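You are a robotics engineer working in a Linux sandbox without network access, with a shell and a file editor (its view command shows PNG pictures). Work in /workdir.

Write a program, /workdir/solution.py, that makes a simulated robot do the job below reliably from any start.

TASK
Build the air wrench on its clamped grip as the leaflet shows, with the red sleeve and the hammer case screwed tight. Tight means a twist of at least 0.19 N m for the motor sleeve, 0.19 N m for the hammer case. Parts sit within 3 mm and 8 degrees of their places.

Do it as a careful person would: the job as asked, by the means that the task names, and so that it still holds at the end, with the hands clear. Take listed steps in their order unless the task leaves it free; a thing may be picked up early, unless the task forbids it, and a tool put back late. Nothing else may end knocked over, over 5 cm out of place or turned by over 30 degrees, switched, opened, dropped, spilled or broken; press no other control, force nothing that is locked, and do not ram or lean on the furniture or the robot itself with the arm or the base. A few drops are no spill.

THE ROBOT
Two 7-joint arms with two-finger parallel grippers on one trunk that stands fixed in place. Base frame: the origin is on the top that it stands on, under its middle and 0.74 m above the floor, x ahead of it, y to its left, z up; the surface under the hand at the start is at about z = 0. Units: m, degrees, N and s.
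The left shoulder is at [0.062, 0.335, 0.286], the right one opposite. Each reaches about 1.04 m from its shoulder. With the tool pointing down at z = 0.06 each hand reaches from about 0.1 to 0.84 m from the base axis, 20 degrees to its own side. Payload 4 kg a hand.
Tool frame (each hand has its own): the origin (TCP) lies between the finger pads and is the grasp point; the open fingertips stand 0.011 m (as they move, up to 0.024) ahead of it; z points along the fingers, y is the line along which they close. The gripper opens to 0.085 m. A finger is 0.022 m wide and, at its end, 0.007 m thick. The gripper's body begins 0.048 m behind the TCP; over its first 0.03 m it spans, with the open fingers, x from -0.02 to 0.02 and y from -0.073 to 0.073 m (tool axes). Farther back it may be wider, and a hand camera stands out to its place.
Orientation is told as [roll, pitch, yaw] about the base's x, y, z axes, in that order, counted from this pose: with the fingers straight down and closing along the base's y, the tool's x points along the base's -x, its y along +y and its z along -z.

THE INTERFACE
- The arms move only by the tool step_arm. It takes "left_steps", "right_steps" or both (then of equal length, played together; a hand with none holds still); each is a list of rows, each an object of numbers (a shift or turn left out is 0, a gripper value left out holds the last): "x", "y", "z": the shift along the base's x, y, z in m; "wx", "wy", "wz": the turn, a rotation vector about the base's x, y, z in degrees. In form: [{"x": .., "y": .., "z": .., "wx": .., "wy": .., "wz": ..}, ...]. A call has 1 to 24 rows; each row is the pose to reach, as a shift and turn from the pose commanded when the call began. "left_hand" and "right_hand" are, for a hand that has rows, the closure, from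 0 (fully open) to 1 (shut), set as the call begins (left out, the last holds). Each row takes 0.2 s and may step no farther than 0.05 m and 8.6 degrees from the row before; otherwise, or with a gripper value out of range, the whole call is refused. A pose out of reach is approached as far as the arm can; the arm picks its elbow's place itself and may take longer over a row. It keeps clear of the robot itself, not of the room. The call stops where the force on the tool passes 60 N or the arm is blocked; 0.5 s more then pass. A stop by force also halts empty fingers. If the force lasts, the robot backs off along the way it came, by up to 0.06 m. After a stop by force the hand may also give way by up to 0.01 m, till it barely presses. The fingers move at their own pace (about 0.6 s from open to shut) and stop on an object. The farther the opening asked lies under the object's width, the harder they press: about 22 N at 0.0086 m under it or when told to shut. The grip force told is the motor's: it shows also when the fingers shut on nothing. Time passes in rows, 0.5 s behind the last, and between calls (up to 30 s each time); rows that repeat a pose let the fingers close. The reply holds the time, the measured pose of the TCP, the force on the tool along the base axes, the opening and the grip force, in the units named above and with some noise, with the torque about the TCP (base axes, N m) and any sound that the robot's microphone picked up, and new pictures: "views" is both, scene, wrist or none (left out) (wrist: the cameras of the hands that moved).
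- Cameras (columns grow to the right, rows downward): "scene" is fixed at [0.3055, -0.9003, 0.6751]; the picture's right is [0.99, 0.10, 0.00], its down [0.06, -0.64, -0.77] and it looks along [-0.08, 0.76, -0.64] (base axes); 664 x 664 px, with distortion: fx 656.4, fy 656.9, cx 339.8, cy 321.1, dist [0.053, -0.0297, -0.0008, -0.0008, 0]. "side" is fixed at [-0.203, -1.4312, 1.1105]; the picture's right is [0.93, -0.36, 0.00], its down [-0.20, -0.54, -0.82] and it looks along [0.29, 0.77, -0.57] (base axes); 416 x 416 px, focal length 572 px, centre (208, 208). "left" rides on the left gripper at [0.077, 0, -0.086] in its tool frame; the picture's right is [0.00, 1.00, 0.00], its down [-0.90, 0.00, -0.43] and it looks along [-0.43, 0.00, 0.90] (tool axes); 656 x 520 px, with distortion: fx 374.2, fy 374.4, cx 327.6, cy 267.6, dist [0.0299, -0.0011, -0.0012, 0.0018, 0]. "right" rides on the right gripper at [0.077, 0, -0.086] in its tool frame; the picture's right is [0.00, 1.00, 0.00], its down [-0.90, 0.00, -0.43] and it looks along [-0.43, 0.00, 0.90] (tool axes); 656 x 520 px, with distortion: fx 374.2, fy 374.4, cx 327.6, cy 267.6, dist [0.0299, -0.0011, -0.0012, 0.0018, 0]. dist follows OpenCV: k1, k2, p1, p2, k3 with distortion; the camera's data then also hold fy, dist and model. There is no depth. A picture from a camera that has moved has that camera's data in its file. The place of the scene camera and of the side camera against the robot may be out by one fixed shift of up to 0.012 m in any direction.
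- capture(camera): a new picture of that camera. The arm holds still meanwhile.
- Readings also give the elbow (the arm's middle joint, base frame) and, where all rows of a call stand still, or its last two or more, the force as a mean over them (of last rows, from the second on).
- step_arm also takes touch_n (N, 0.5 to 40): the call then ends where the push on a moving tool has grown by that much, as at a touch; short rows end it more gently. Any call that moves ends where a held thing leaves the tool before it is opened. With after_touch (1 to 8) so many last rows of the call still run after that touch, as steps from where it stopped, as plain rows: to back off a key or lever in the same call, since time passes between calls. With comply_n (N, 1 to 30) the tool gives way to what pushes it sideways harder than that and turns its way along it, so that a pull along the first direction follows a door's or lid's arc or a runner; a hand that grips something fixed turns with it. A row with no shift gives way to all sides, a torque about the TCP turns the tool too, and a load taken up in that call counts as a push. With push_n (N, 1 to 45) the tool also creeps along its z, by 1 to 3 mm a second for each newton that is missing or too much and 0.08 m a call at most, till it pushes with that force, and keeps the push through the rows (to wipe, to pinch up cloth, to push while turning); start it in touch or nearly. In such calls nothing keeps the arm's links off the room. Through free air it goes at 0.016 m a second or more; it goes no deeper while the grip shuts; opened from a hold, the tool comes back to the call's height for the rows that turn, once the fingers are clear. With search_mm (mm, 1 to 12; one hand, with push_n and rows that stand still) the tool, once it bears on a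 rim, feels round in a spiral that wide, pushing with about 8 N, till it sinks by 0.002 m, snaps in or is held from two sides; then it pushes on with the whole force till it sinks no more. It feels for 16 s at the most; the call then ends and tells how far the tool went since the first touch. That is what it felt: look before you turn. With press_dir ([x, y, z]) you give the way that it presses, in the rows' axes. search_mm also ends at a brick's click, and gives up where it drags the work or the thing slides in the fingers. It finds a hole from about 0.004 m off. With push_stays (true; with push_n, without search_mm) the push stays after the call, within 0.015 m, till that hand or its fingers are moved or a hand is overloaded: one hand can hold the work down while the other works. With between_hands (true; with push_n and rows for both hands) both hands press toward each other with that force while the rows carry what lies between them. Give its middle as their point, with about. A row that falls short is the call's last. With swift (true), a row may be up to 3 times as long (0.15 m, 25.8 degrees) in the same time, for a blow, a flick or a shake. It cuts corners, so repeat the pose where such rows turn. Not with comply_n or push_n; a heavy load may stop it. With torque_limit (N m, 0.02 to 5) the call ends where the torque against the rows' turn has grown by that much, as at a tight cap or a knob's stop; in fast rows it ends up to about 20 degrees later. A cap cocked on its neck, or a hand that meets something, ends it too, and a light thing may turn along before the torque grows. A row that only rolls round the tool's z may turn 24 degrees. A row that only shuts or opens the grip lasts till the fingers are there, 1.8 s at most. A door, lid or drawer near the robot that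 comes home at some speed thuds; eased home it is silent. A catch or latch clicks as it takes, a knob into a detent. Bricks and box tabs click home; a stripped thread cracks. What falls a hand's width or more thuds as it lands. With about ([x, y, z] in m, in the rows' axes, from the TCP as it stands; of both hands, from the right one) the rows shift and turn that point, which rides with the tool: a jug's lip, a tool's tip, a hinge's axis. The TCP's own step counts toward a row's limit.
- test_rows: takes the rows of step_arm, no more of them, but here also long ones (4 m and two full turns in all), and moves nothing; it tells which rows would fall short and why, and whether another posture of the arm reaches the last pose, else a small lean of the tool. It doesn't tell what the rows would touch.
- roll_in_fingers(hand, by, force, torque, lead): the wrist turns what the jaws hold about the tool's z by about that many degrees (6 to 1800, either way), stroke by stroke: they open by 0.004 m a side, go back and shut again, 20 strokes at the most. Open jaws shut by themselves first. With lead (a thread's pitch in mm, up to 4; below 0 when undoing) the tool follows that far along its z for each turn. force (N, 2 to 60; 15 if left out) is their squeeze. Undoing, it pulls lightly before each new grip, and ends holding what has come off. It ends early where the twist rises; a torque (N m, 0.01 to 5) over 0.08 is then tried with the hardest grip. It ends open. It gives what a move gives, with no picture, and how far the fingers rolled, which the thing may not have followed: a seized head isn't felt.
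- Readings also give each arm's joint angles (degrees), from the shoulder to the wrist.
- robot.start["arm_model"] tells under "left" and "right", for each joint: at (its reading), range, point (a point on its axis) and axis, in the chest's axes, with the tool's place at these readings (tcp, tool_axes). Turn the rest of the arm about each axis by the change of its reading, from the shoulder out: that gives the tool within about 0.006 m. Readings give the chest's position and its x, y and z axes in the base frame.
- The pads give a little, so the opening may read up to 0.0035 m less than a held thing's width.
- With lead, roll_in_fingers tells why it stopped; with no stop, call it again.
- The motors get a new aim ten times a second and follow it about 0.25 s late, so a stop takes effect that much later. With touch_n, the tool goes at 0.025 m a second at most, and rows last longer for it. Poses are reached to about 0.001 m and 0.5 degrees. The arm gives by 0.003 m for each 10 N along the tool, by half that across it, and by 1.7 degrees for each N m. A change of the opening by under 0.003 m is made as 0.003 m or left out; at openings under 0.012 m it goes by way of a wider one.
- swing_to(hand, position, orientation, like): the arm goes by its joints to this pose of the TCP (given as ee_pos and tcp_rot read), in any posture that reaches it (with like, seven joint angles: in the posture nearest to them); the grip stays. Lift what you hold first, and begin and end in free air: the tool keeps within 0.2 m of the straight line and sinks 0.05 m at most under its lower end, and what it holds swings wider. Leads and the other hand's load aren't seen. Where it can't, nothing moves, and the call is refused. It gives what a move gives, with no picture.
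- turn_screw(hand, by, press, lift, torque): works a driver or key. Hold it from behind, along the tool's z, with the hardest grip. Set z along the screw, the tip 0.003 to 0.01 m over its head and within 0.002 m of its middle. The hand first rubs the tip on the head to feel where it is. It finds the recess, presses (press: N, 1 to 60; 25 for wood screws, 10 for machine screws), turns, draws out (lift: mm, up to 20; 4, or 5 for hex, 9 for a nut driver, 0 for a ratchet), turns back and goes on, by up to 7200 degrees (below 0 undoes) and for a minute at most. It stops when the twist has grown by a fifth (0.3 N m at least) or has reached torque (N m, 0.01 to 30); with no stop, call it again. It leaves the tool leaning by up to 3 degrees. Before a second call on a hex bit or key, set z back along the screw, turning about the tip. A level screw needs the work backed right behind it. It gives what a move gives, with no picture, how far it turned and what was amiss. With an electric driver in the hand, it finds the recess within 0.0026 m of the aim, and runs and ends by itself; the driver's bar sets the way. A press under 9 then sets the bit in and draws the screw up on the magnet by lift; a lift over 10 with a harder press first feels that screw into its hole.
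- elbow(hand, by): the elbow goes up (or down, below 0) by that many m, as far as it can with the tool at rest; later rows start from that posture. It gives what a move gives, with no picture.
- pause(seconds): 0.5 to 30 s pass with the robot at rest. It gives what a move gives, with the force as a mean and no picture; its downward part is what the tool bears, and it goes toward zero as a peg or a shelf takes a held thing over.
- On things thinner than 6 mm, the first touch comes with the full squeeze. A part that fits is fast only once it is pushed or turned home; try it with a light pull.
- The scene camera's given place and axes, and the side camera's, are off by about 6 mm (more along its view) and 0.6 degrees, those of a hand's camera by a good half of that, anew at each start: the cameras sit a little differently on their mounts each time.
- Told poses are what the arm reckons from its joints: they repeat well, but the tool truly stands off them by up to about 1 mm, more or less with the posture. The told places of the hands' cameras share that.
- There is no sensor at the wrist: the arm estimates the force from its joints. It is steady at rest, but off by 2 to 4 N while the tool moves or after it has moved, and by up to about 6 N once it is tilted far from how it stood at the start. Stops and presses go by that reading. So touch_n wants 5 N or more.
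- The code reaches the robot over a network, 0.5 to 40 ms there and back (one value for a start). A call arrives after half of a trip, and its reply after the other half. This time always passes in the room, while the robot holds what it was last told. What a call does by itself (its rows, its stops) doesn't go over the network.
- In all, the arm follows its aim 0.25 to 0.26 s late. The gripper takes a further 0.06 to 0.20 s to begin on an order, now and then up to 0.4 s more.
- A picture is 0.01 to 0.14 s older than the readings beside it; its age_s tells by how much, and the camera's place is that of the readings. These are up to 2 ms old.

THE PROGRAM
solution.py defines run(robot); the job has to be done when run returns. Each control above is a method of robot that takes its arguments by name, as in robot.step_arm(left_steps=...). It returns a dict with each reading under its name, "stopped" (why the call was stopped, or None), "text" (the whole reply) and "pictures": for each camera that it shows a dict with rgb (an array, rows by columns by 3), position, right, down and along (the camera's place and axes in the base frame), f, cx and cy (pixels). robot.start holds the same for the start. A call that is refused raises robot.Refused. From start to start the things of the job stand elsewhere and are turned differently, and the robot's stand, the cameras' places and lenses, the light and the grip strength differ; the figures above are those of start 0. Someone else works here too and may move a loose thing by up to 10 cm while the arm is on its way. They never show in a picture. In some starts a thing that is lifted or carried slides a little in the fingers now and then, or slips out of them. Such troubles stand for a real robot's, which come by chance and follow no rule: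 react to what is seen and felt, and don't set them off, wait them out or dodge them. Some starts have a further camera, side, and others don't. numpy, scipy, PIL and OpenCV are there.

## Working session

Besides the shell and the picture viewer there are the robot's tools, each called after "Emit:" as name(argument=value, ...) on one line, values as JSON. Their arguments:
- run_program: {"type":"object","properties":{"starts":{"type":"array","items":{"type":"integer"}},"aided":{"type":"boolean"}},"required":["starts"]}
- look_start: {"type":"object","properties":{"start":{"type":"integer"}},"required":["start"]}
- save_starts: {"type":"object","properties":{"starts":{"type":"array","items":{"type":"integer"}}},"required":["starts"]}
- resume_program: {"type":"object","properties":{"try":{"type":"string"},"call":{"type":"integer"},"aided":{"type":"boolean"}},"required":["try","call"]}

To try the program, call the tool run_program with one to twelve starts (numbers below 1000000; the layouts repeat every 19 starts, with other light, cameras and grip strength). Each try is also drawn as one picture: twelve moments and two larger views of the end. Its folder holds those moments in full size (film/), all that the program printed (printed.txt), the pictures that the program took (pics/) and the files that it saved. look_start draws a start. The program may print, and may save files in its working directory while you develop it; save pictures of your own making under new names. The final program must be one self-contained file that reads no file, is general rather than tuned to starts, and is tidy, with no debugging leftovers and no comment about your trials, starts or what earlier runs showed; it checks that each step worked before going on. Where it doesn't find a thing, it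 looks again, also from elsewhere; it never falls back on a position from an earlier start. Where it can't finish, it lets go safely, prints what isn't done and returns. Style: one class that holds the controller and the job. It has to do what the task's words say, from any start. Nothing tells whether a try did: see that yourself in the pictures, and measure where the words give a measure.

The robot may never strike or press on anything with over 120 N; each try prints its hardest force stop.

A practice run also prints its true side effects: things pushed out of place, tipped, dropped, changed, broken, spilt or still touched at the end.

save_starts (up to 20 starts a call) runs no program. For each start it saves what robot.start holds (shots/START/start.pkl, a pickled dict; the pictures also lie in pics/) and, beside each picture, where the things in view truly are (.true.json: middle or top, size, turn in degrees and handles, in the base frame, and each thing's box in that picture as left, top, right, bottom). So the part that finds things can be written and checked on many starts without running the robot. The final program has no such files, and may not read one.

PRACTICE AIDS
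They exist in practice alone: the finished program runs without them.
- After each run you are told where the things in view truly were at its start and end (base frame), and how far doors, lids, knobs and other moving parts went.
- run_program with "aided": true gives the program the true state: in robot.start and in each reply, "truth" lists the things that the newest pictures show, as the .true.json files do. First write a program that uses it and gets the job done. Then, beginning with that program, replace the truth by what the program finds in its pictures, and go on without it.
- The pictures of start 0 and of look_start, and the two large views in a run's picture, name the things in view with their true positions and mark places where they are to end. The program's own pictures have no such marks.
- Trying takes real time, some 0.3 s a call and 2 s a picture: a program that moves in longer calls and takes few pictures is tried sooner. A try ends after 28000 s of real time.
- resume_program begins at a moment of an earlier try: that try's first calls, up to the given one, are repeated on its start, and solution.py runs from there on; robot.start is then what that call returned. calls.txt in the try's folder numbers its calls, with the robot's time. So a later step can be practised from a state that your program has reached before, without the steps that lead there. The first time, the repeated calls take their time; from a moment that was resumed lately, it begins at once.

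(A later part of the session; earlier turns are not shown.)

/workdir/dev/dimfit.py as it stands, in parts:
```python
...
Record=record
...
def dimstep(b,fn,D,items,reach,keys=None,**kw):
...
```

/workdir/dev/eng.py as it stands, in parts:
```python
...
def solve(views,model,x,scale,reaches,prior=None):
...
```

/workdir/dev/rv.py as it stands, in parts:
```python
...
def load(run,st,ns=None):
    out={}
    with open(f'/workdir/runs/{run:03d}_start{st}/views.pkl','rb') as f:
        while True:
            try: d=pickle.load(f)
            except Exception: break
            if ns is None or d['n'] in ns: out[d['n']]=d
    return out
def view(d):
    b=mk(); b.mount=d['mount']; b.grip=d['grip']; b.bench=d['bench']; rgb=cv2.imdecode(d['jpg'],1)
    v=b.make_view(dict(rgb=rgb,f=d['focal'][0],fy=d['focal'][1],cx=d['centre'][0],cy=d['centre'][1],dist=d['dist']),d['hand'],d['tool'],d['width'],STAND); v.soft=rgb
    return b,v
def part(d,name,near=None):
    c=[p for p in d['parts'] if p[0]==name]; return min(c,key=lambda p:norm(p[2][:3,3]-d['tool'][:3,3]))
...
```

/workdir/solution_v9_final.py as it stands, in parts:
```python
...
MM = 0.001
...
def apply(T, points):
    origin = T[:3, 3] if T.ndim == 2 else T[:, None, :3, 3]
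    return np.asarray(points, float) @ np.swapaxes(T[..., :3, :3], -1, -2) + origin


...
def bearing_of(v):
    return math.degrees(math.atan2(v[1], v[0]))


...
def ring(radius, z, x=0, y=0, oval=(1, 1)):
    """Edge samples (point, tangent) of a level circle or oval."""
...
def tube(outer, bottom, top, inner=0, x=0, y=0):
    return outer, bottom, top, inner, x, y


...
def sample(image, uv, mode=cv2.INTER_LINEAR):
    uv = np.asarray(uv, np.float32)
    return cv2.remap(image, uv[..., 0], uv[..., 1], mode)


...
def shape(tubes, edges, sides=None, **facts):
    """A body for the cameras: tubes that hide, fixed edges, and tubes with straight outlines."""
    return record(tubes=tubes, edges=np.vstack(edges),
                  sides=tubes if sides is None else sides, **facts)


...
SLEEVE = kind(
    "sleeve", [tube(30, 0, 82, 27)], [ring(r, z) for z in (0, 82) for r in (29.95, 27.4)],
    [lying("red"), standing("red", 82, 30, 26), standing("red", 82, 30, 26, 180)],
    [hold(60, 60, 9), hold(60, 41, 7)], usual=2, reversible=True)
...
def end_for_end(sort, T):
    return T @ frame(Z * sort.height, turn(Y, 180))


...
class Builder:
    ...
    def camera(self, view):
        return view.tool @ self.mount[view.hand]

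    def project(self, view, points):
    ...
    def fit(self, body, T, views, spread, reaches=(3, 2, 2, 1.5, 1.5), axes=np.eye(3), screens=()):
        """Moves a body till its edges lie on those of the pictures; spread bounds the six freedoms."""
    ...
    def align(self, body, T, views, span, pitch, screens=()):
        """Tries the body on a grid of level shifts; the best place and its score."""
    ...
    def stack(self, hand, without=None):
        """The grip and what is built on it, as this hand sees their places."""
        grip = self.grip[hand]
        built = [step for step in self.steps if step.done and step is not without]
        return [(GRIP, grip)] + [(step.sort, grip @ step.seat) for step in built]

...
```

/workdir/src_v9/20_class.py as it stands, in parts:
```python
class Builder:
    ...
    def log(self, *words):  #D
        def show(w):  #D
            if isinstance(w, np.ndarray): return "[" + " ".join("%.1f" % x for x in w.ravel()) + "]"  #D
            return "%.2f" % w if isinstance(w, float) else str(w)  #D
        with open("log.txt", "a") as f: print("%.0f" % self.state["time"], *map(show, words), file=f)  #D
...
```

View /workdir/my/a.png

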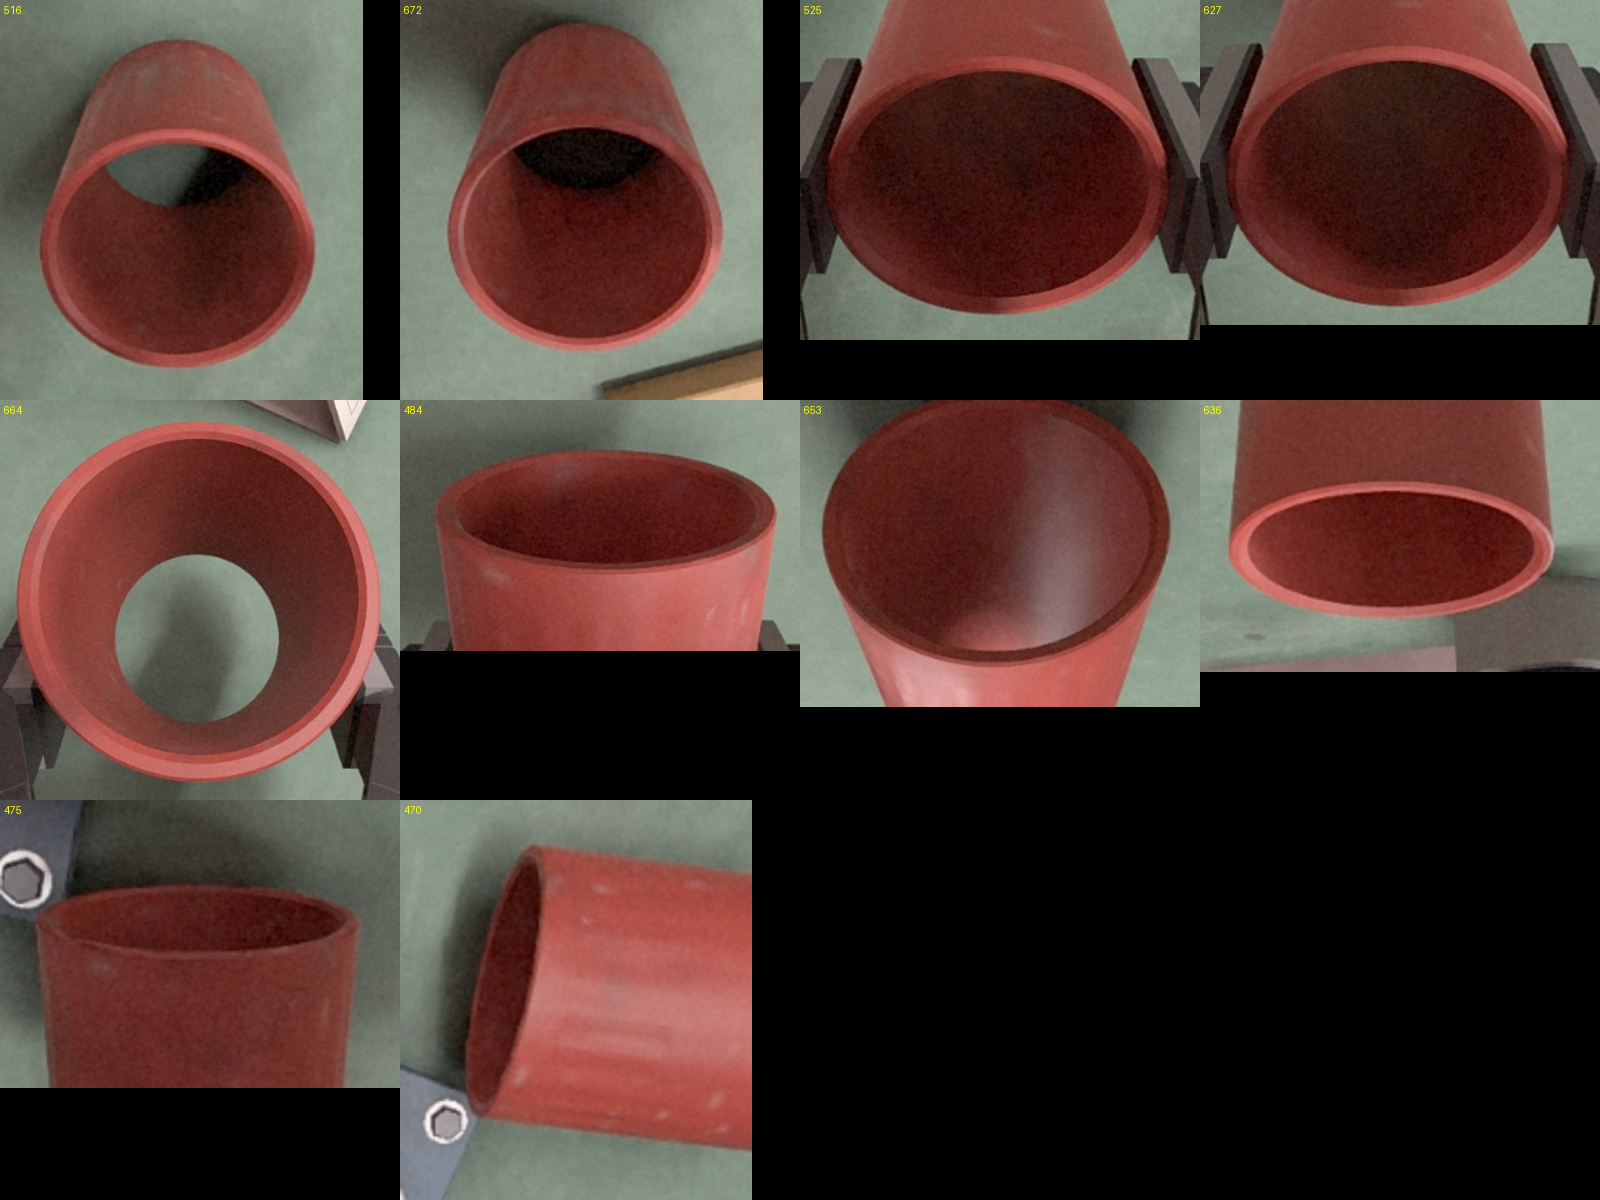

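```bash
cd /workdir; python3 - <<'EOF'
import glob,re,collections,os
runs=collections.defaultdict(list)
for d in sorted(glob.glob('runs/0[12]*_start*')):
    r,s=re.match(r'runs/(\d+)_start(\d+)',d).groups()
    if 1000<=int(s)<2000 or not os.path.exists(d+'/printed.txt'): continue
    runs[r].append((s,open(d+'/printed.txt').read()))
tot=collections.Counter(); n=0
for r,L in runs.items():
    c=collections.Counter(m for s,t in L for m in re.findall(r'the ([a-z ]+) is not in the fingers',t))
    th=sum("thread doesn't" in t for s,t in L)
    print(r,len(L),'wrongway',th,dict(c),[(s,re.findall(r'Gave up: ([^.]*)',t)) for s,t in L if 'Gave up' in t])
    if int(r)>=15: tot+=c; n+=len(L)
print(n,tot)
EOF
ls runs/*/views.pkl | wc -l; du -sh runs; df -h /workdir | tail -1
```

```text
010 3 wrongway 0 {} []
011 10 wrongway 0 {'vane': 4, 'bearing': 3, 'sleeve': 1} [('0', ['no attempt led anywhere']), ('12', ['the case is nowhere to be seen']), ('14', ["the sleeve doesn't come tight"]), ('15', ["the sleeve doesn't come tight"]), ('16', ['the anvil is nowhere to be seen']), ('3', ['no attempt led anywhere'])]
012 1 wrongway 0 {} []
013 7 wrongway 1 {'pin': 2} [('0', ['the left arm was held up']), ('14', ['the left arm was held up']), ('16', ['the left arm was held up']), ('18', ['the left arm was held up'])]
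016 12 wrongway 4 {'vane': 3, 'cage': 1, 'spring': 2, 'anvil': 1} [('3002', ['the spring is not between the fingers']), ('3003', ["the pin can't be reached"])]
017 1 wrongway 1 {'anvil': 1} []
018 1 wrongway 1 {'rotor': 1} []
021 12 wrongway 4 {'vane': 3, 'sleeve': 2, 'bronze plate': 1} [('4012', ['the pin is not between the fingers'])]
022 1 wrongway 0 {} []
023 1 wrongway 0 {} []
024 12 wrongway 2 {'vane': 8, 'bearing': 1, 'rotor': 3, 'alloy plate': 1, 'case': 1, 'sleeve': 1, 'cage': 1, 'pin': 1} [('4025', ['the case is nowhere to be seen']), ('4030', ['the sleeve is nowhere to be seen'])]
025 1 wrongway 0 {} []
026 1 wrongway 1 {} []
027 12 wrongway 3 {'cylinder': 1, 'vane': 5, 'pin': 3, 'anvil': 2, 'bush': 1, 'cage': 1, 'spring': 1, 'alloy plate': 1, 'bearing': 1, 'sleeve': 1} []
028 12 wrongway 5 {'cylinder': 1, 'sleeve': 3, 'anvil': 4, 'bearing': 3, 'vane': 5, 'bronze plate': 2, 'case': 1, 'alloy plate': 1} [('5010', ['the sleeve is nowhere to be seen'])]
66 Counter({'vane': 24, 'anvil': 8, 'sleeve': 7, 'bearing': 5, 'rotor': 4, 'pin': 4, 'cage': 3, 'spring': 3, 'bronze plate': 3, 'alloy plate': 3, 'case': 2, 'cylinder': 2, 'bush': 1})
138
12G	runs
/dev/vda        252G   14G   68G  17% /
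```

```bash
cd /workdir; grep -n "sleeve" -B1 runs/027_start4032/log.txt | cut -c1-170 | head -50; grep -n "#D" src/20_class.py | cut -c1-260; sed -n 1,40p dev/dimfit.py; cat src/14_maps.py | sed -n 20,68p; sed -n 45,70p src/12_kinds.py
```

```text
352-704   check 0.39 0.00 else 0.32 4.00 colour 0.97
353:704 PICK sleeve 90.00 [217.6 -181.9 29.4] right 60.00 [90.0 45.0 0.0] 10.78 73.00 [220.0 180.0 40.4]
--
355-710     look 84
356:710   seen sleeve 0.40 [-0.4 0.5 0.0] [-0.0 0.0 0.0]
--
364-732   down True [-0.3 -0.2 -3.3] [-1.2 -1.6 -0.7]
365:735 PICK sleeve 0.00 [220.0 180.0 40.4] right 60.00 [70.0 0.0 0.0] 0.02 73.00 None
--
367-742     look 86
368:742   seen sleeve 0.39 [-0.4 -0.9 0.0] [0.0 0.0 0.0]
--
439-940   screw 100.20 None 48.00 []
440:948 MISHAP the thread doesn't take the sleeve
--
445-959   down True [-0.5 0.0 -2.2] [-1.4 -1.6 -1.9]
446:963 PICK sleeve 180.00 [240.0 100.0 40.4] right 60.00 [210.0 -135.0 0.0] 13.21 73.00 [240.0 -420.0 29.4]
--
448-973     look 89
449:973   seen sleeve 0.35 [-1.4 0.2 0.0] [0.0 0.0 0.0]
450:973   wider sleeve 0.35 [-1.4 0.2 0.0] [0.0 0.0 0.0]
451:973   wider sleeve 0.35 [-1.4 0.2 0.0] [0.0 0.0 0.0]
--
461-1001   down True [-0.1 -0.5 2.7] [-1.3 -1.1 -1.4]
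462:1003 PICK sleeve 90.00 [240.0 -420.0 29.4] left 60.00 [210.0 -40.0 0.0] 10.04 73.00 [240.0 80.0 40.4]
--
465-1014     look 91
466:1014   seen sleeve 0.59 [-2.5 -0.5 0.0] [0.0 0.0 -0.2]
--
475-1039   down True [-0.2 -0.4 0.0] [0.9 0.5 0.8]
476:1042 PICK sleeve 0.00 [240.0 80.0 40.4] left 60.00 [190.0 0.0 0.0] 0.11 73.00 None
--
478-1046     look 93
479:1046   seen sleeve 0.48 [0.6 -0.8 0.0] [0.0 0.0 0.0]
29:    def log(self, *words):  #D
30:        def show(w):  #D
31:            if isinstance(w, np.ndarray): return "[" + " ".join("%.1f" % x for x in w.ravel()) + "]"  #D
32:            return "%.2f" % w if isinstance(w, float) else str(w)  #D
33:        with open("log.txt", "a") as f: print("%.0f" % self.state["time"], *map(show, words), file=f)  #D
34:  #D
134:        if off > 0.004 and not (stopped or short): self.log("  OFF", (here[:3, 3] - goal[:3, 3]) / MM, np.array(self.state[hand + "_ft_force"]))  #D
136:        if stopped or short: self.log("STOP", hand, (stopped or "")[:90], (here[:3, 3] - goal[:3, 3]) / MM, here[:3, 3] / MM, "" if stopped else self.state["text"][-400:])  #D
146:            self.log("LOST", held.sort.name, self.width(held.hand) / MM, self.trail / MM)  #D
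156:            self.log("    trim", miss[:2] / MM, rotvec(goal[:3, :3] @ self.pose(hand)[:3, :3].T))  #D
165:        before, t0 = self.joints(hand), self.state["time"]  #D
170:            self.log("REFUSED", self.joints(hand), joints)  #D
177:            self.log("    swing", hand, abs(self.joints(hand) - before).max(), self.state["time"] - t0, self.joints(hand), abs(self.joints(hand) - joints).max())  #D
210:        if not clear: self.log("  UNCLEAR", hand, self.aim[hand][:3, 3] / MM, goal[:3, 3] / MM, last)  #D
216:            self.log("  DETOUR")  #D
247:        self.save(view)  #D
250:    def save(self, view):  #D
251:        import pickle  #D
252:        self.shots = getattr(self, "shots", 0) + 1  #D
253:        self.log("    look", self.shots)  #D
254:        keep = {k: getattr(view, k) for k in ("hand", "tool", "width", "focal", "centre", "dist")}  #D
255:        with open("views.pkl", "ab") as f:  #D
256:            pickle.dump(dict(keep, n=self.shots, truth=self.state.get('truth'), mount=dict(self.mount), grip=dict(self.grip), bench=self.bench,  #D
257:                             held=self.held and (self.held.sort.name, self.held.T, self.pose(self.held.hand), self.held.hand),  #D
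258:                             parts=[(p.sort.name, '', p.T) for p in self.parts], room=self.shots == 17 and (self.room, self.wood),  #D
259:                             stack=[(s.sort.name, s.seat) for s in self.steps if s.done],  #D
260:                             jpg=cv2.imencode(".jpg", view.soft, [1, 97, cv2.IMWRITE_JPEG_SAMPLING_FACTOR, cv2.IMWRITE_JPEG_SAMPLING_FACTOR_444])[1]), f)  #D
261:  #D
from sol import *
Record=record
import pickle,sys
from show import grid
np.set_printoptions(precision=2,suppress=True,linewidth=170)
a_=math.radians(25.5); N0=frame([.077,0,-.086],np.c_[[0,1,0],[-math.cos(a_),0,-math.sin(a_)],[-math.sin(a_),0,math.cos(a_)]])
BALLS=np.array([[.06,y,z,.047] for y in(-.33,.33) for z in np.arange(.02,.34,.03)]+[[0,0,z,.045] for z in(.02,.05,.08)]+[[0,0,z,.025] for z in np.arange(.1,.4,.02)])
def mk():
    b=Builder.__new__(Builder); b.mount={h:N0.copy() for h in HANDS}; b.dazzled=None; return b
def vs(b,d,tag,h=None): return [b.make_view(p,p['hand'],p['tool'],p['width'],BALLS) for p in d['views'] if p['tag']==tag and h in(None,p['hand'])]
def nud(x): return frame(x[:3],Rotation.from_rotvec(x[3:],degrees=True).as_matrix())
def twist(T,x): return frame(T[:3,3]+x[:3],Rotation.from_rotvec(x[3:],degrees=True).as_matrix()@T[:3,:3])
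def draw(b,v,body,T,s=3,reach=2,pad=12,**kw):
    P,uv,n=b.outline(v,body,T,**kw); off,w=b.find_edges(v,uv,n,reach)
    box=np.r_[uv.min(0)-pad,uv.max(0)+pad].astype(int).clip(0,[655,519,655,519])
    im=cv2.resize(v.soft[box[1]:box[3],box[0]:box[2]],None,fx=s,fy=s,interpolation=cv2.INTER_CUBIC)
    for p,k,o in zip((uv-box[:2]+.5)*s-.5,w,off): cv2.circle(im,(int(p[0]*8),int(p[1]*8)),7,(0,255,255) if k>0.4 and abs(o)<0.8 else (255,0,255),-1,cv2.LINE_AA,3)
    return im
def dimstep(b,fn,D,items,reach,keys=None,**kw):
    "items: (view,T). returns normal-equation rows for dims by finite differences"
    keys=keys or list(D); Js,rs,ws=[],[],[]
    for v,T in items:
        eye=apply(inv(T),b.camera(v)[:3,3])
        def S(D):
            body=fn(Record(**D)); return np.vstack([body.edges]+[flanks(s,eye) for s in body.sides]),body
        s0,body=S(D); P=apply(T,s0[:,:3]); uv=b.project(v,P); n=unit(b.project(v,P+1e-4*s0[:,3:]@T[:3,:3].T)-uv)[:,::-1]*[1,-1]
        ok=~hidden(body.tubes,s0[:,:3],eye)
        if not kw.get('on_hand'): ok&=sample(v.free,uv[None],cv2.INTER_NEAREST)[0]>0
        if ok.sum()<3: continue
        off,w=b.find_edges(v,uv[ok],n[ok],reach); J=[]
        for k in keys:
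            for e in(1e-4,-1e-4):
                s1=S({**D,k:D[k]+e})[0]
                if len(s1)==len(s0): break
            J.append(((b.project(v,apply(T,s1[:,:3]))-uv)*n).sum(1)[ok]/e)
        Js.append(np.array(J).T); rs.append(off); ws.append(w)
    return np.vstack(Js),np.concatenate(rs),np.concatenate(ws)
import json
def jview(b,f,width=0.085):
    d=json.load(open(f+'.json')); d['rgb']=cv2.imread(f+'.png')[:,:,::-1].copy(); h=f.split('_')[-1]
    return heights


def grown(layer, by):
    size = 2 * round(by / CELL) + 1
    layer = layer.astype(np.uint8) if layer.dtype == bool else layer
    return cv2.dilate(layer, cv2.getStructuringElement(cv2.MORPH_ELLIPSE, (size, size)))


def opened(mask, radius):
    """The mask without what is too narrow for a disc of this radius."""
    return grown(1 - grown(mask == 0, radius), radius)


def loose_part(sort, T, **facts):
    """A part at rest.

    laid_out: the robot put it there; sure: its ends, though they look alike, are told apart;
    doubt: the cost of going for a part that the pictures bear out poorly.
    """
    return record(**{"sort": sort, "T": T, "failures": [], "laid_out": False, "sure": False, "doubt": 0, **facts})


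def end_for_end(sort, T):
    return T @ frame(Z * sort.height, turn(Y, 180))


def middle_of(part):
    return apply(part.T, Z * part.sort.height / 2)


def upright(part):
    return abs(part.T[2, 2]) > 0.995


def points_of(part):
    return apply(part.T, part.sort.skin)


def overlap(part, other):
    """Whether two parts would take up the same piece of the bench."""
    a, b = (set(zip(*cells_of(points_of(p)[::3]))) for p in (part, other))
    return len(a & b) > 0.2 * min(len(a), len(b))


def around(point, radius):
    """The cells of the map that lie this near to a point."""
    row, column = (int(index) for index in cells_of(np.asarray(point)))
    return cv2.circle(np.zeros(MAP_SHAPE, np.uint8), (column, row), round(radius / CELL), 1, -1)
    pitches = (90,) if endwise else (0, 15, 30, 35, 40, 45, 50, 55, 65, 75, 90, 105, 120, 130, 135, 145, 165, 180)
    grasps = np.array(list(product(azimuths, {wrap(side * pitch) for pitch in pitches for side in (1, -1)}, sides)))
    return record(width=width * MM, centre=Z * level * MM, depth=depth * MM, grasps=grasps,
                  R=turn(Z, grasps[:, 0]) @ turn(X if endwise else Y, grasps[:, 1]) @ DOWN)


def kind(name, tubes, edges, ways, holds, sides=slice(None), period=0, usual=1, reversible=False, rolls=True):
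    """A sort of part. Its frame has z along its axis, from the end that goes in first.

    ways are the ways in which it rests, the usual ones first. It is built in by the first of its holds.
    period is the turn after which it looks the same (0: any).
    """
    points, height = skin(tubes), max(t[2] for t in tubes) * MM
    material = " ".join(way.material for way in ways)
    leanings = [lying(material, tilt, roll) for tilt in range(13, 90 if reversible else 180, 13)
                for roll in (90, 0)[:2 - rolls] if all(abs(tilt - way.tilt) > 8 for way in ways)]
    for way in ways + leanings:
        way.T = frame(R=way.R) @ frame(-Z * height / 2)
        way.T = shifted(way.T, -Z * apply(way.T, points)[:, 2].min())
        way.level = way.level or apply(way.T, Z * height / 2)[2] + 0.002
    return shape(tubes, edges, tubes[sides], name=name, ways=ways, usual=ways[:usual], leanings=leanings, holds=holds,
                 period=period, reversible=reversible, rolls=rolls, skin=points, height=height,
                 radius=norm(points[:, :2], axis=1).max())


def plate(name, material, pocket_up):
```

```bash
cd /workdir; grep -v "#D$" src/32_find.py | sed -n 60,262p
```

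```text
    def patches(self, views, sort, way, floor, allowed, count):
        """Poses on a floor at which a part's coloured patch stands out, the likeliest first."""
        if not allowed.any():
            return []
        share = self.coverage(views, way.material.split(), floor + way.level)[0].astype(np.float32)
        merit, headings = np.zeros(MAP_SHAPE, np.float32), np.zeros(MAP_SHAPE)
        for heading, stencil in self.stencils(sort, way):
            match = cv2.filter2D(share, -1, stencil) * allowed
            headings[match > merit] = heading
            merit = np.maximum(merit, match)
        found = []
        while len(found) < count and merit.max() > 0.2:
            cell = np.unravel_index(merit.argmax(), merit.shape)
            spot = frame([*(MAP_ORIGIN + np.array(cell) * CELL), floor])
            found.append(loose_part(sort, spot @ spin(headings[cell]) @ way.T, merit=merit[cell]))
            cv2.circle(merit, (int(cell[1]), int(cell[0])), len(stencil) // 2, 0, -1)
        return found

    def views_of(self, views, point):
        """The three nearest views that show a point."""
        showing = [view for view in views
                   if sample(view.clear, self.project(view, point)[None, None], cv2.INTER_NEAREST)[0, 0]]
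        return sorted(showing, key=lambda view: norm(self.camera(view)[:3, 3] - point))[:3]

    def in_rack(self, part):
        return part.sort is VANE and part.T[2, 2] > 0.98 and part.T[2, 3] < 0.01 and self.wood[cells_of(part.T[:3, 3])]

    def across_rack(self, point):
        """The heading of the slots of the rack at a point: square to its length."""
        racks = cv2.connectedComponents(self.wood)[1]
        cells = np.argwhere(racks == racks[cells_of(point)])
        return bearing_of(np.linalg.eigh(np.cov(cells.T))[1][:, 0])

    def screens_for(self, part):
        """What may hide a part: the work, and the rack that a vane stands in."""
        screens = self.stack("left")
        if self.in_rack(part):
            screens.append((record(tubes=[tube(100, -10, RACK / MM)]), frame([*part.T[:2, 3], 0])))
        return screens

    def settle(self, part, views, span, turns, loose=False):
        """Fits a part's place, heading and roll, and if loose its height and lean; the pose and its score."""
        sort, screens = part.sort, self.screens_for(part)
        trials = [self.align(sort, turned(part.T, turn(Z, degrees), middle_of(part)), views, span,
                             max(span / 12, 0.4 * MM), screens) for degrees in turns]
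        T = max(trials, key=lambda trial: trial[1])[0]
        rolls = bool(sort.period and sort.rolls and abs(T[2, 2]) < 0.3)
        if rolls:
            trials = [self.align(sort, T @ spin(degrees), views, 0.0012, 0.0004, screens)
                      for degrees in wrap(np.arange(30) * sort.period / 30, sort.period)]
            T = max(trials, key=lambda trial: trial[1])[0]
        spread = [0.003, 0.003, 0.002 * loose, 5 * (loose or rolls), 5 * loose, 5 * (len(turns) > 1)]
        T, _ = self.fit(sort, T, views, spread, axes=turn(Z, bearing_of(T[:3, 2])), screens=screens)
        return T, self.score(sort, T, views, screens)

    @staticmethod
    def turns_for(part, within, either_end=False):
        """The turns about the vertical to try for a part whose heading is known within so many degrees."""
        if not upright(part):
            turns = np.arange(0, 360, 4 if part.sort.height > 0.035 else 9)
            return turns[abs(wrap(turns, 180 if either_end else 360)) <= within]
        turns = np.unique(np.arange(-9, 9) * part.sort.period / 18)
        return turns[abs(turns) <= within]

    def work(self):
        """Points all over the grip and what is built on it, and the level of its top."""
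        points = np.vstack([apply(T, body.skin) for body, T in self.stack("left")])
        return points, np.percentile(relief(points)[around(self.grip["left"][:3, 3], 0.02) > 0], 60)

    def floors(self, sort, way, everywhere):
        """The levels on which a part may rest, each with its area of the map."""
        points, top = self.work()
        work = relief(points)
        floors = [(self.bench, (self.room == 0) & (work == 0))]
        if way in sort.leanings:
            floors = [(self.bench, (self.room < 0.03) & (work < 0.02))]
        if sort is VANE and way.ring:
            floors.insert(0, (self.bench + 0.003, self.wood))
        if not everywhere:
            return floors[:1]
        return floors + [(self.bench + RACK, grown(self.wood, 0.004)), (top, around(self.grip["left"][:3, 3], 0.025)),
                         (self.bench + 0.007, (work > 0) & (work < 0.009))]

    def candidates(self, sort, ways, within, views, area, count, everywhere):
        """Parts of a sort as they may rest in an area, each fitted and scored."""
        found = []
        for way in ways:
            loose, span = way in sort.leanings, 0.006 + 0.1 * sort.height * (not way.ring)
            for floor, allowed in self.floors(sort, way, everywhere):
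                for part in self.patches(views, sort, way, floor, area * allowed, count):
                    showing = self.views_of(views, middle_of(part))
                    if len(showing) > everywhere:
                        turns = self.turns_for(part, 90 if way.ring else within, either_end=True)
                        if self.in_rack(part):
                            part.T, turns = part.T @ spin(self.across_rack(part.T[:3, 3])), [0]
                        part.T, score = self.settle(part, showing, span, turns, loose)
                        part.score = score - 0.05 * loose - 0.3 * max(0, 0.68 - part.merit) * everywhere
                        part.doubt = 40 * max(0, 0.33 - part.score) * everywhere
                        if floor > 0.03 or not self.in_work(part):
                            found.append(part)
        return found

    def in_work(self, part):
        """Whether much of a part would lie within the grip or what is built on it."""
        points = points_of(part)[::5]
        return np.any([inside(body.tubes, apply(inv(T), points)) for body, T in self.stack("left")], 0).mean() > 0.25

    def find_grip(self, views):
        """The grip's pose, from its blue plate and then from its edges."""
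        blue = (self.coverage(views, ["blue"], 0.007)[0] > 0.5).astype(np.uint8)
        best = (None, 0.12)
        for blob in cv2.findContours(grown(blue, 0.006), cv2.RETR_EXTERNAL, cv2.CHAIN_APPROX_SIMPLE)[0]:
            box = cv2.boxPoints(cv2.minAreaRect(blob))[:, ::-1] * CELL + MAP_ORIGIN
            short, long = sorted((box[1] - box[0], box[2] - box[1]), key=norm)
            if norm(short) > 0.07 and 0.13 < norm(long) < 0.3:
                for end, degrees in product((0, 180), range(-6, 7)):
                    T = frame([*box.mean(0), 0.001]) @ spin(bearing_of(long) + end) @ frame([-0.052, 0, 0])
                    trial = self.align(GRIP, T @ spin(degrees), self.views_of(views, T[:3, 3]), 0.02, 0.001)
                    best = max(best, trial, key=lambda pair: pair[1])
        return best[0]

    def map_room(self, views):
        """Heights of all that isn't a part of the job: racks, walls, and bulky or unseen things."""
        share, seen = self.coverage(views, ["bench"], 0.005)
        taken = share * seen < 0.5
        taken[grown(relief(apply(self.grip["left"], GRIP.skin)) > 0, 0.012) > 0] = False
        for points in map(points_of, self.parts):
            taken[grown(relief(points) > 0, 0.012 + 0.25 * points[:, 2].max()) > 0] = False
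        wood = opened(self.coverage(views, ["wood"], RACK)[0] > 0.5, 0.002)
        self.wood = opened(1 - opened(1 - wood, 0.014), 0.012)
        for part in self.parts:
            if part.sort is BRONZE:
                self.wood[around(middle_of(part), 0.029) > 0] = 0
        self.wood = opened(self.wood, 0.01)
        steel = (self.coverage(views, STEEL.split(), 0.004)[0] > 0.4) & (relief(*map(points_of, self.parts)) == 0)
        self.clips = np.insert(np.argwhere(steel & grown(self.wood, 0.024)) * CELL + MAP_ORIGIN, 2, 0.004, axis=1)
        large = grown(opened(taken, 0.05), 0.03) & taken
        stocked = grown(opened(self.wood, 0.036), 0.004)
        wall = opened(self.coverage(views, ["wall"], 0.0)[0] > 0.5, 0.012) & (large | stocked)
        far = MAP_ORIGIN[0] + CELL * np.arange(MAP_SHAPE[0])[:, None] > 0.45
        behind_foot = cv2.dilate(np.cumsum(large * far, 0, np.float32), np.ones((1, 31), np.uint8))
        slope = 0.03 + 1.8 * CELL * np.maximum(cv2.distanceTransform(large, cv2.DIST_L2, 3), behind_foot)
        self.room = np.max([0.012 * (opened(taken, 0.002) & grown(self.wood, 0.02)), RACK * self.wood,
                            0.08 * grown(stocked, 0.01), large * np.minimum(slope, 0.3), wall]
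                           + [around(ball, ball[3]) * (ball[2] + ball[3]) for ball in STAND], 0).astype(np.float32)

    def mask_known(self, view):
        """Blanks the racks' clips, the known parts and the work but for its top, lest they pass for a missing part."""
        work, top = self.work()
        off_axis = norm((work - self.grip["left"][:3, 3])[:, :2], axis=1) > 0.032
        flank = (work[:, 2] > 0.008) & (off_axis | (work[:, 2] < top - 0.004))
        points = np.vstack([self.clips, work[flank], *map(points_of, self.parts)])[::2]
        uv = np.round(self.project(view, points[self.in_sight(view, points, self.stack("left"))])).astype(int)
        columns, rows = uv[((uv >= 0) & (uv < view.clear.shape[::-1])).all(1)].T
        known = np.zeros_like(view.clear)
        known[rows, columns] = 1
        view.clear[cv2.dilate(known, np.ones((7, 7), np.uint8)) > 0] = 0

    def wanted(self):
        """The sorts that are still to be built in and whose place isn't known."""
        sorts = [step.sort for step in self.steps if not step.done]
        for part in self.parts + [self.held] * bool(self.held):
            if part.sort in sorts:
                sorts.remove(part.sort)
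        return sorts

    def phantoms_at(self, part, within=0.01):
        """The parts of this sort that were struck off at about this place."""
        return [other for other in self.phantoms
                if other.sort is part.sort and norm(middle_of(other) - middle_of(part)) < within]

    def admit(self, found, least):
        """Adds those candidates to the parts that are wanted, well borne out, and not in another's place.

        Where a sort has been struck off again and again, a better likeness is asked for.
        """
        for part in sorted(found, key=lambda part: -part.score - 0.3 * part.merit):
            refuted = sum(1 + (abs(phantom.T[:3, 2] @ part.T[:3, 2]) > 0.98) for phantom in self.phantoms_at(part)) > 3
            bar = least + 0.025 * max(0, len(self.phantoms_at(part, 0.06)) - 1)
            if (part.sort in self.wanted() and part.score > bar and part.merit > 0.3 and not refuted
                    and not any(overlap(part, other) for other in self.parts)):
                self.parts.append(part)

    def find_parts(self, views, area, tumbled=False):
        """Looks for the wanted sorts in an area: as they usually rest, or in every way if they may have tumbled."""
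        feet = np.any([around(ball, ball[3] + 0.015) for ball in STAND if ball[2] < 0.03], 0)
        area = area * (grown(self.room, 0.004) < 0.03) * ~feet
        for view in views * tumbled:
            self.mask_known(view)
        for sort in KINDS:
            found = []
            rounds = [(sort.usual, 12, 0.26), (sort.usual, 90, 0.19)]
            if tumbled:
                rounds = [(sort.ways, 90, 0.33), (sort.leanings, 20 if sort.height > 2 * sort.radius else 90, 0.22)]
            for ways, within, least in rounds:
                if sort in self.wanted():
                    free = area * (relief(*map(points_of, self.parts)) == 0)
                    count = self.wanted().count(sort) + (1 if tumbled else 4)
                    found += self.candidates(sort, ways, within, views, free, count, tumbled)
                    self.admit(found, least)
```

```bash
cd /workdir/dev; cat > sleeves.py <<'EOF'
from rv import *
import glob,re,os
out=[]
for d in sorted(glob.glob('/workdir/runs/0[12]*_start*')):
    r,s=map(int,re.search(r'(\d+)_start(\d+)',d).groups())
    if r<15 or not os.path.exists(d+'/views.pkl') or not os.path.exists(d+'/log.txt'): continue
    L=open(d+'/log.txt').read().split('\n'); ev=[]; on=False; last=None
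    for k,l in enumerate(L):
        w=l.split()
        if len(w)<2: continue
        if w[1]=='PICK':
            if on and w[2]!='sleeve': ev.append(('ok',) if screwed else ('break',))
            on=w[2]=='sleeve'; screwed=False
        elif w[1]=='look': last=int(w[2])
        elif on and w[1]=='seen': ev.append(('seen',last))
        elif on and w[1]=='held' and w[3]=='1': ev.append(('held',last))
        elif on and w[1]=='screw': screwed=True
        elif on and w[1]=='MISHAP':
            if "thread" in l: ev.append(('wrong',)); screwed=False
            elif 'has moved' not in l: ev.append(('break',)); screwed=False
    D=load(r,s,[e[1] for e in ev if len(e)>1]); chain=[]; sign=1; prev=None
    for e in ev:
        if e[0] in('seen','held'):
            if e[1] not in D: continue
            x=D[e[1]]
            if e[0]=='seen': T=part(x,'sleeve')[2]; prev=(x['tool'][:3,:3].T@T[:3,2])
            else:
                if not x['held'] or x['held'][3]!=x['hand']: continue
                T=x['tool']@x['held'][1]
                if prev is not None and prev@x['held'][1][:3,2]<0: sign=-sign
                prev=None
            chain.append((e[0],x,T,sign))
        else:
            if e[0]!='break':
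                good=sign if e[0]=='ok' else -sign
                for kind_,x,T,sg in chain:
                    x={k:x[k] for k in('hand','tool','width','focal','centre','dist','mount','grip','bench','jpg','n')}
                    out.append(dict(run=r,start=s,kind=kind_,d=x,T=T if sg==good else end_for_end(SLEEVE,T)))
            chain=[]; prev=None
pickle.dump(out,open('sleeves.pkl','wb')); print(len(out))
EOF
time python3 sleeves.py; cat > sleeves2.py <<'EOF'
from rv import *
S=pickle.load(open('sleeves.pkl','rb')); out=[]
for e in S:
    b,v=view(e['d']); T=e['T']
    T,sc=b.align(SLEEVE,T,[v],0.004,0.0004) if e['kind']=='seen' else (T,0)
    T,m=b.fit(SLEEVE,T,[v],[0.002,0.002,0.002,2,2,2]); e['T']=T; e['m']=m
    eye=apply(inv(T),b.camera(v)[:3,3])
    if eye[2]<0: end='bottom'; E=end_for_end(SLEEVE,T)
    elif eye[2]>0.082: end='top'; E=T
    else: continue
    eye=apply(inv(E),b.camera(v)[:3,3])-[0,0,0.082]
    e.update(end=end,E=E,dist=norm(eye),inc=math.degrees(math.acos(eye[2]/norm(eye)))); out.append(e)
pickle.dump(out,open('sleeves2.pkl','wb'))
import collections
print(collections.Counter((e['kind'],e['end'],int(e['dist']*1000/20)*20,int(e['inc']/15)*15) for e in out).most_common())
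EOF
time python3 sleeves2.py
```

```text
526
[(('seen', 'top', 140, 30), 71), (('held', 'top', 100, 45), 66), (('held', 'bottom', 100, 45), 36), (('seen', 'bottom', 140, 30), 24), (('held', 'bottom', 80, 0), 16), (('held', 'top', 100, 30), 15), (('seen', 'bottom', 160, 0), 15), (('seen', 'top', 140, 15), 12), (('held', 'bottom', 100, 30), 9), (('seen', 'top', 120, 45), 8), (('held', 'top', 80, 15), 8), (('held', 'bottom', 80, 15), 8), (('held', 'bottom', 80, 45), 6), (('seen', 'bottom', 100, 45), 6), (('seen', 'bottom', 140, 0), 5), (('held', 'top', 80, 45), 5), (('seen', 'top', 100, 45), 5), (('held', 'top', 60, 0), 4), (('seen', 'bottom', 160, 75), 4), (('held', 'bottom', 100, 60), 4), (('held', 'bottom', 60, 15), 4), (('seen', 'bottom', 120, 45), 4), (('held', 'bottom', 60, 0), 3), (('seen', 'bottom', 140, 75), 3), (('held', 'bottom', 80, 60), 3), (('seen', 'bottom', 140, 15), 3), (('seen', 'bottom', 120, 60), 3), (('held', 'top', 80, 0), 3), (('seen', 'top', 120, 30), 2), (('seen', 'top', 100, 30), 2), (('seen', 'top', 80, 30), 1), (('seen', 'bottom', 120, 30), 1), (('seen', 'top', 160, 30), 1), (('seen', 'top', 140, 75), 1), (('held', 'top', 80, 60), 1), (('held', 'top', 60, 15), 1), (('seen', 'top', 160, 75), 1), (('held', 'top', 100, 60), 1), (('seen', 'bottom', 160, 30), 1)]
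real	0m5.719s
user	0m1.724s
sys	0m1.664s

real	0m38.540s
user	0m35.242s
sys	0m3.516s
```

```bash
cd /workdir/dev; cat > sleeves3.py <<'EOF'
from rv import *
S=pickle.load(open('sleeves2.pkl','rb'))
R=np.arange(22,33,0.05); A=np.arange(-180,180,2.)
def unwrap(e):
    b,v=view(e['d']); E=e['E']
    rim=shape([tube(30,0,82,27)],[ring(29.95,82)],[])
    eye=apply(inv(E),b.camera(v)[:3,3]); a=np.radians(A+bearing_of(-eye))
    P=np.stack([np.cos(a)[:,None]*R*MM,np.sin(a)[:,None]*R*MM,0*a[:,None]*R+0.082],-1)
    uv=b.project(v,apply(E,P.reshape(-1,3))).reshape(len(A),len(R),2)
    return sample(v.soft,uv).astype(np.float32)
rows=[]
for kind_,lo,hi,d0,d1 in (('held',45,60,.1,.12),('seen',30,45,.14,.16),('held',0,30,.06,.1)):
  for end in('top','bottom'):
    es=[e for e in S if e['kind']==kind_ and e['end']==end and lo<e['inc']<hi and d0<e['dist']<d1][:24]
    U=[unwrap(e) for e in es]
    G=np.mean([np.sqrt(abs(np.gradient(np.log(cv2.blur(u.sum(2),(3,3))+20),axis=1))) for u in U],0)
    im=(np.clip(G/0.16,0,1)*255).astype(np.uint8); im=np.dstack([im]*3)
    for r in range(23,33): im[:5,int((r-22)/0.05)]=(255,255,0)
    rows.append(np.hstack([im]+[(255*(u/255)**0.6).astype(np.uint8) for u in U[::4][:6]]+[0*im]*6)[:,:220*7])
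cv2.imwrite('/workdir/my/a.png',np.vstack(rows)[:,:,::-1])
EOF
python3 sleeves3.py
```

```text
(no output)
```

View /workdir/my/a.png

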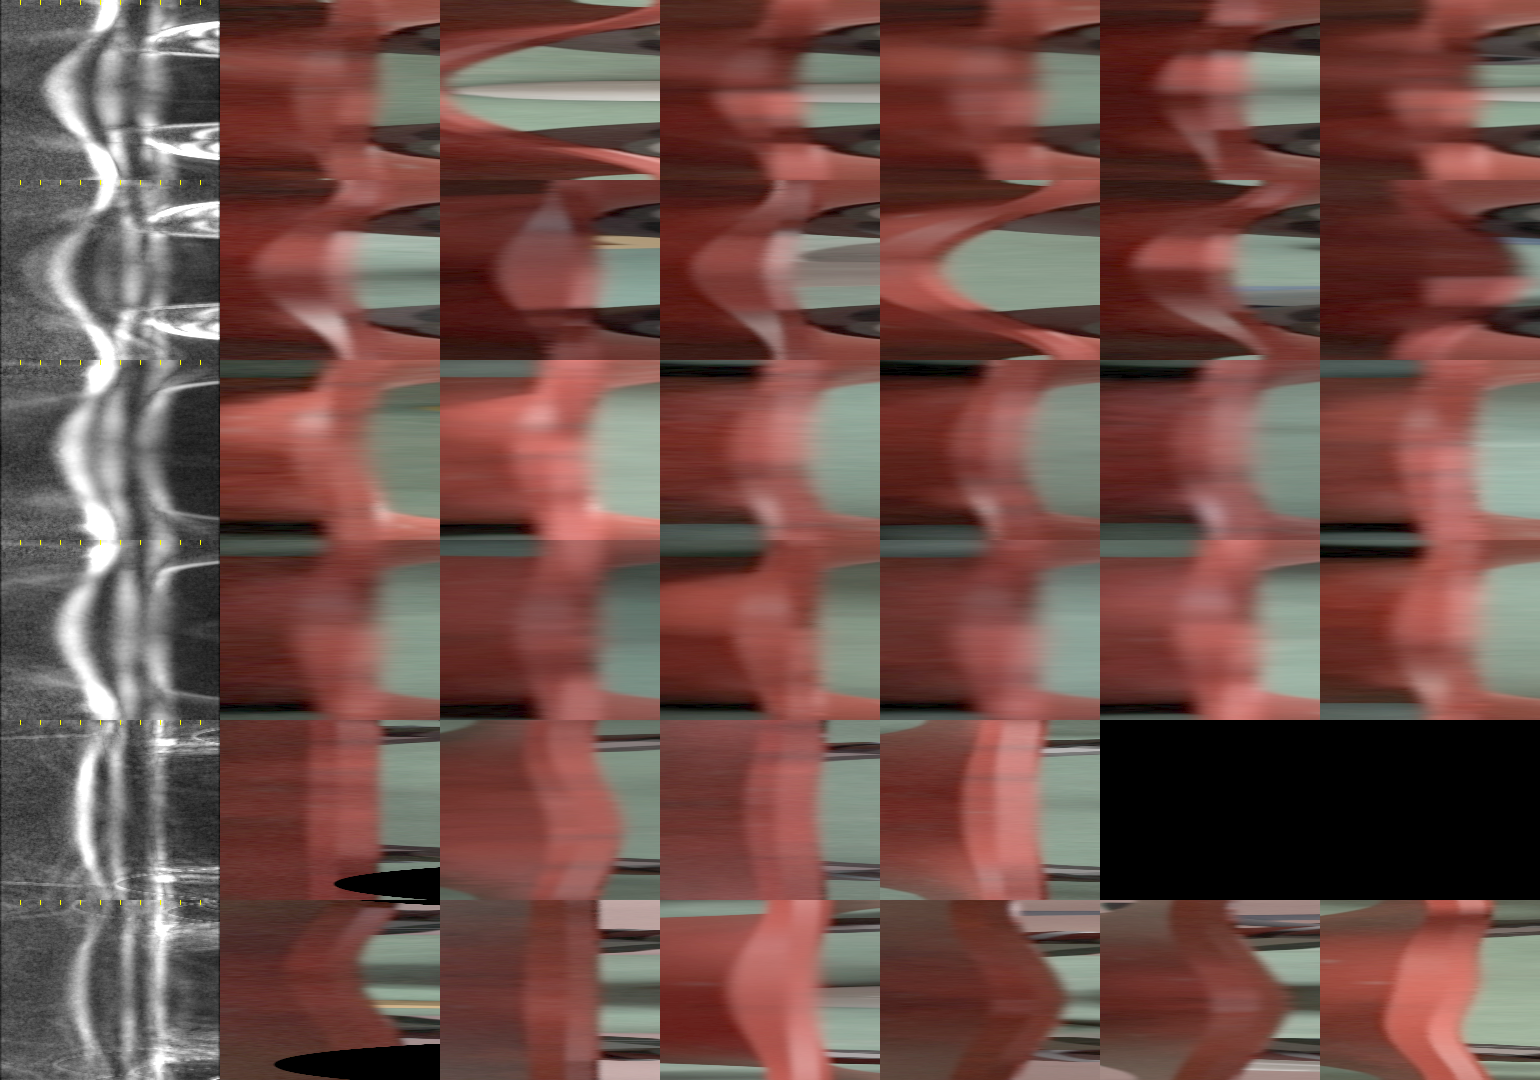

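```bash
cd /workdir/dev; sed -n 1,60p ../src/10_shapes.py | head -30; sed -n 92,160p ../solution.py; cat > sleeves4.py <<'EOF'
from rv import *
S=pickle.load(open('sleeves2.pkl','rb'))
def rim(o,m,i,dz): return shape([tube(o-0.3,0,82-dz-0.1,i+0.1)],[ring(o,82),ring(m,82),ring(i,82-dz)],[])
DT=dict(o=29.75,m=27.7,i=26.5,dz=1.2); DB=dict(o=29.9,m=28.4,i=27.0,dz=1.5)
fn=lambda D: rim(D.o,D.m,D.i,D.dz)
OUT=shape([tube(30,0,82,27)],[ring(29.85,82),ring(27.4,82)],[tube(30,0,82,27)])
for end,D in(('top',DT),('bottom',DB)):
    es=[e for e in S if e['end']==end and e['inc']<56 and e['dist']<0.125]
    rs=[]
    for e in es[::3]:
        b,v=view(e['d']); T=e['E']; Dk=dict(D)
        T,_=b.align(OUT,T,[v],0.004,0.0004)
        for it in range(3):
            T,m=b.fit(fn(Record(**Dk)),T,[v],[0.002]*3+[2]*3,(3,2,1.5,1.5) if it==0 else(1.5,1.5))
            J,r,w=dimstep(b,fn,Dk,[(v,T)],1.5,keys=['m','i','dz'])
            w=w*np.exp(-r**2); s=np.linalg.solve(J.T@(J*w[:,None])+np.eye(3)*3,J.T@(w*r))
            for k,x in zip(['m','i','dz'],s): Dk[k]+=x
        rs.append([m,*Dk.values(),e['inc']])
    rs=np.array(rs); print(end,len(rs),np.median(rs[rs[:,0]>0.4],0),np.std(rs[rs[:,0]>0.4],0))
EOF
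time python3 sleeves4.py
```

```text
# ------------------------------------------------------------------ shapes

def shape(tubes, edges, sides=None, **facts):
    """A body for the cameras: tubes that hide, fixed edges, and tubes with straight outlines."""
    return record(tubes=tubes, edges=np.vstack(edges),
                  sides=tubes if sides is None else sides, **facts)


def skin(tubes):
    """Points all over the outside of some tubes."""
    points = []
    for outer, bottom, top, _, x, y in tubes:
        rings = [(outer, z) for z in np.linspace(bottom, top, int((top - bottom) / 1.4) + 2)]
        rings += [(r, z) for r in np.arange(0.3, outer, 1.4) for z in (bottom, top)]
        for r, z in rings:
            a = np.linspace(0, 2 * np.pi, int(4.5 * r) + 4)
            points.append(np.c_[x + r * np.cos(a), y + r * np.sin(a), 0 * a + z])
    return np.vstack(points) * MM


def fingertip(width):
    """How far the fingertips stand ahead of the TCP at this opening."""
    return 0.0109 + 0.94 * (math.sqrt(0.05715 ** 2 - (width / 2 - 0.0049) ** 2) - 0.043)


def finger_hulls(width):
    """Convex pieces of the gripper that its own camera sees, in the tool frame."""
    tip, gap = fingertip(width), width / 2
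    hulls = [corners((-0.02, -0.042, -0.08), (0.02, 0.042, -0.048))]
    for side in ([1, 1, 1], [1, -1, 1]):
def ring(radius, z, x=0, y=0, oval=(1, 1)):
    """Edge samples (point, tangent) of a level circle or oval."""
    rx, ry = radius * np.array(oval)
    count = int(np.clip(rx * 2.6, 14, 60))
    a = (np.arange(count) + 0.5) * 2 * np.pi / count
    c, s = np.cos(a), np.sin(a)
    return np.c_[(x + rx * c) * MM, (y + ry * s) * MM, 0 * a + z * MM, -s, c, 0 * a]


def line(a, b, count=None):
    """Edge samples (point, tangent) of a straight edge."""
    a, b = np.array(a, float), np.array(b, float)
    count = count or int(np.clip(norm(b - a) / 2, 3, 24))
    along = (np.arange(count) + 0.5) / count
    return np.c_[(a + np.outer(along, b - a)) * MM, np.tile(unit(b - a), (count, 1))]


def tube(outer, bottom, top, inner=0, x=0, y=0):
    return outer, bottom, top, inner, x, y


def flanks(body, eye):
    """The two straight outlines of a tube as seen from a point."""
    radius, bottom, top, _, x, y = body
    to_eye = eye[:2] / MM - [x, y]
    half = math.acos(min(1.0, radius / (norm(to_eye) + 1e-9)))
    feet = [(x + radius * math.cos(a), y + radius * math.sin(a))
            for a in math.atan2(to_eye[1], to_eye[0]) + np.array([-half, half])]
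    return np.vstack([line((*foot, bottom), (*foot, top)) for foot in feet])


def hidden(tubes, points, eye):
    """Which points lie behind one of the tubes."""
    if not len(tubes):
        return np.zeros(len(points), bool)
    outer, bottom, top, inner, x, y = np.array(tubes, float).T * MM
    skin = 0.3 * MM
    ray = eye - points
    rise = np.where(abs(ray[:, 2:]) < 1e-9, 1e-9, ray[:, 2:])
    a, b = (bottom + skin - points[:, 2:]) / rise, (top - skin - points[:, 2:]) / rise
    enter, leave = np.maximum(np.minimum(a, b), 0), np.minimum(np.maximum(a, b), 1)
    px, py = points[:, :1] - x, points[:, 1:2] - y

    def radius(t):
        return np.hypot(px + t * ray[:, :1], py + t * ray[:, 1:2])

    flat = (ray[:, :2] ** 2).sum(1, keepdims=True) + 1e-12
    nearest = np.clip(-(px * ray[:, :1] + py * ray[:, 1:2]) / flat, enter, leave)
    in_wall = (inner == 0) | (np.maximum(radius(enter), radius(leave)) > inner + skin)
    return ((enter < leave) & (radius(nearest) < outer - skin) & in_wall).any(1)


def inside(tubes, points):
    """Which points lie within the outer wall of one of the tubes."""
    x, y, z = np.moveaxis(points / MM, -1, 0)
    return np.any([(np.hypot(x - a, y - b) < outer) & (z > bottom) & (z < top)
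                   for outer, bottom, top, _, a, b in tubes], 0)


def sample(image, uv, mode=cv2.INTER_LINEAR):
    uv = np.asarray(uv, np.float32)
    return cv2.remap(image, uv[..., 0], uv[..., 1], mode)


def pixel_shifts(span):
    steps = np.arange(-span, span + 1)
    return np.stack(np.meshgrid(steps, steps), -1).reshape(-1, 1, 2)


top 37 [ 0.73 29.75 27.68 26.75  1.06 46.05] [ 0.08  0.    0.07  0.1   0.11 11.44]
bottom 31 [ 0.66 29.9  28.48 26.96  1.55 46.07] [ 0.12  0.    0.11  0.09  0.21 15.82]
real	0m10.775s
user	0m10.156s
sys	0m0.851s
```

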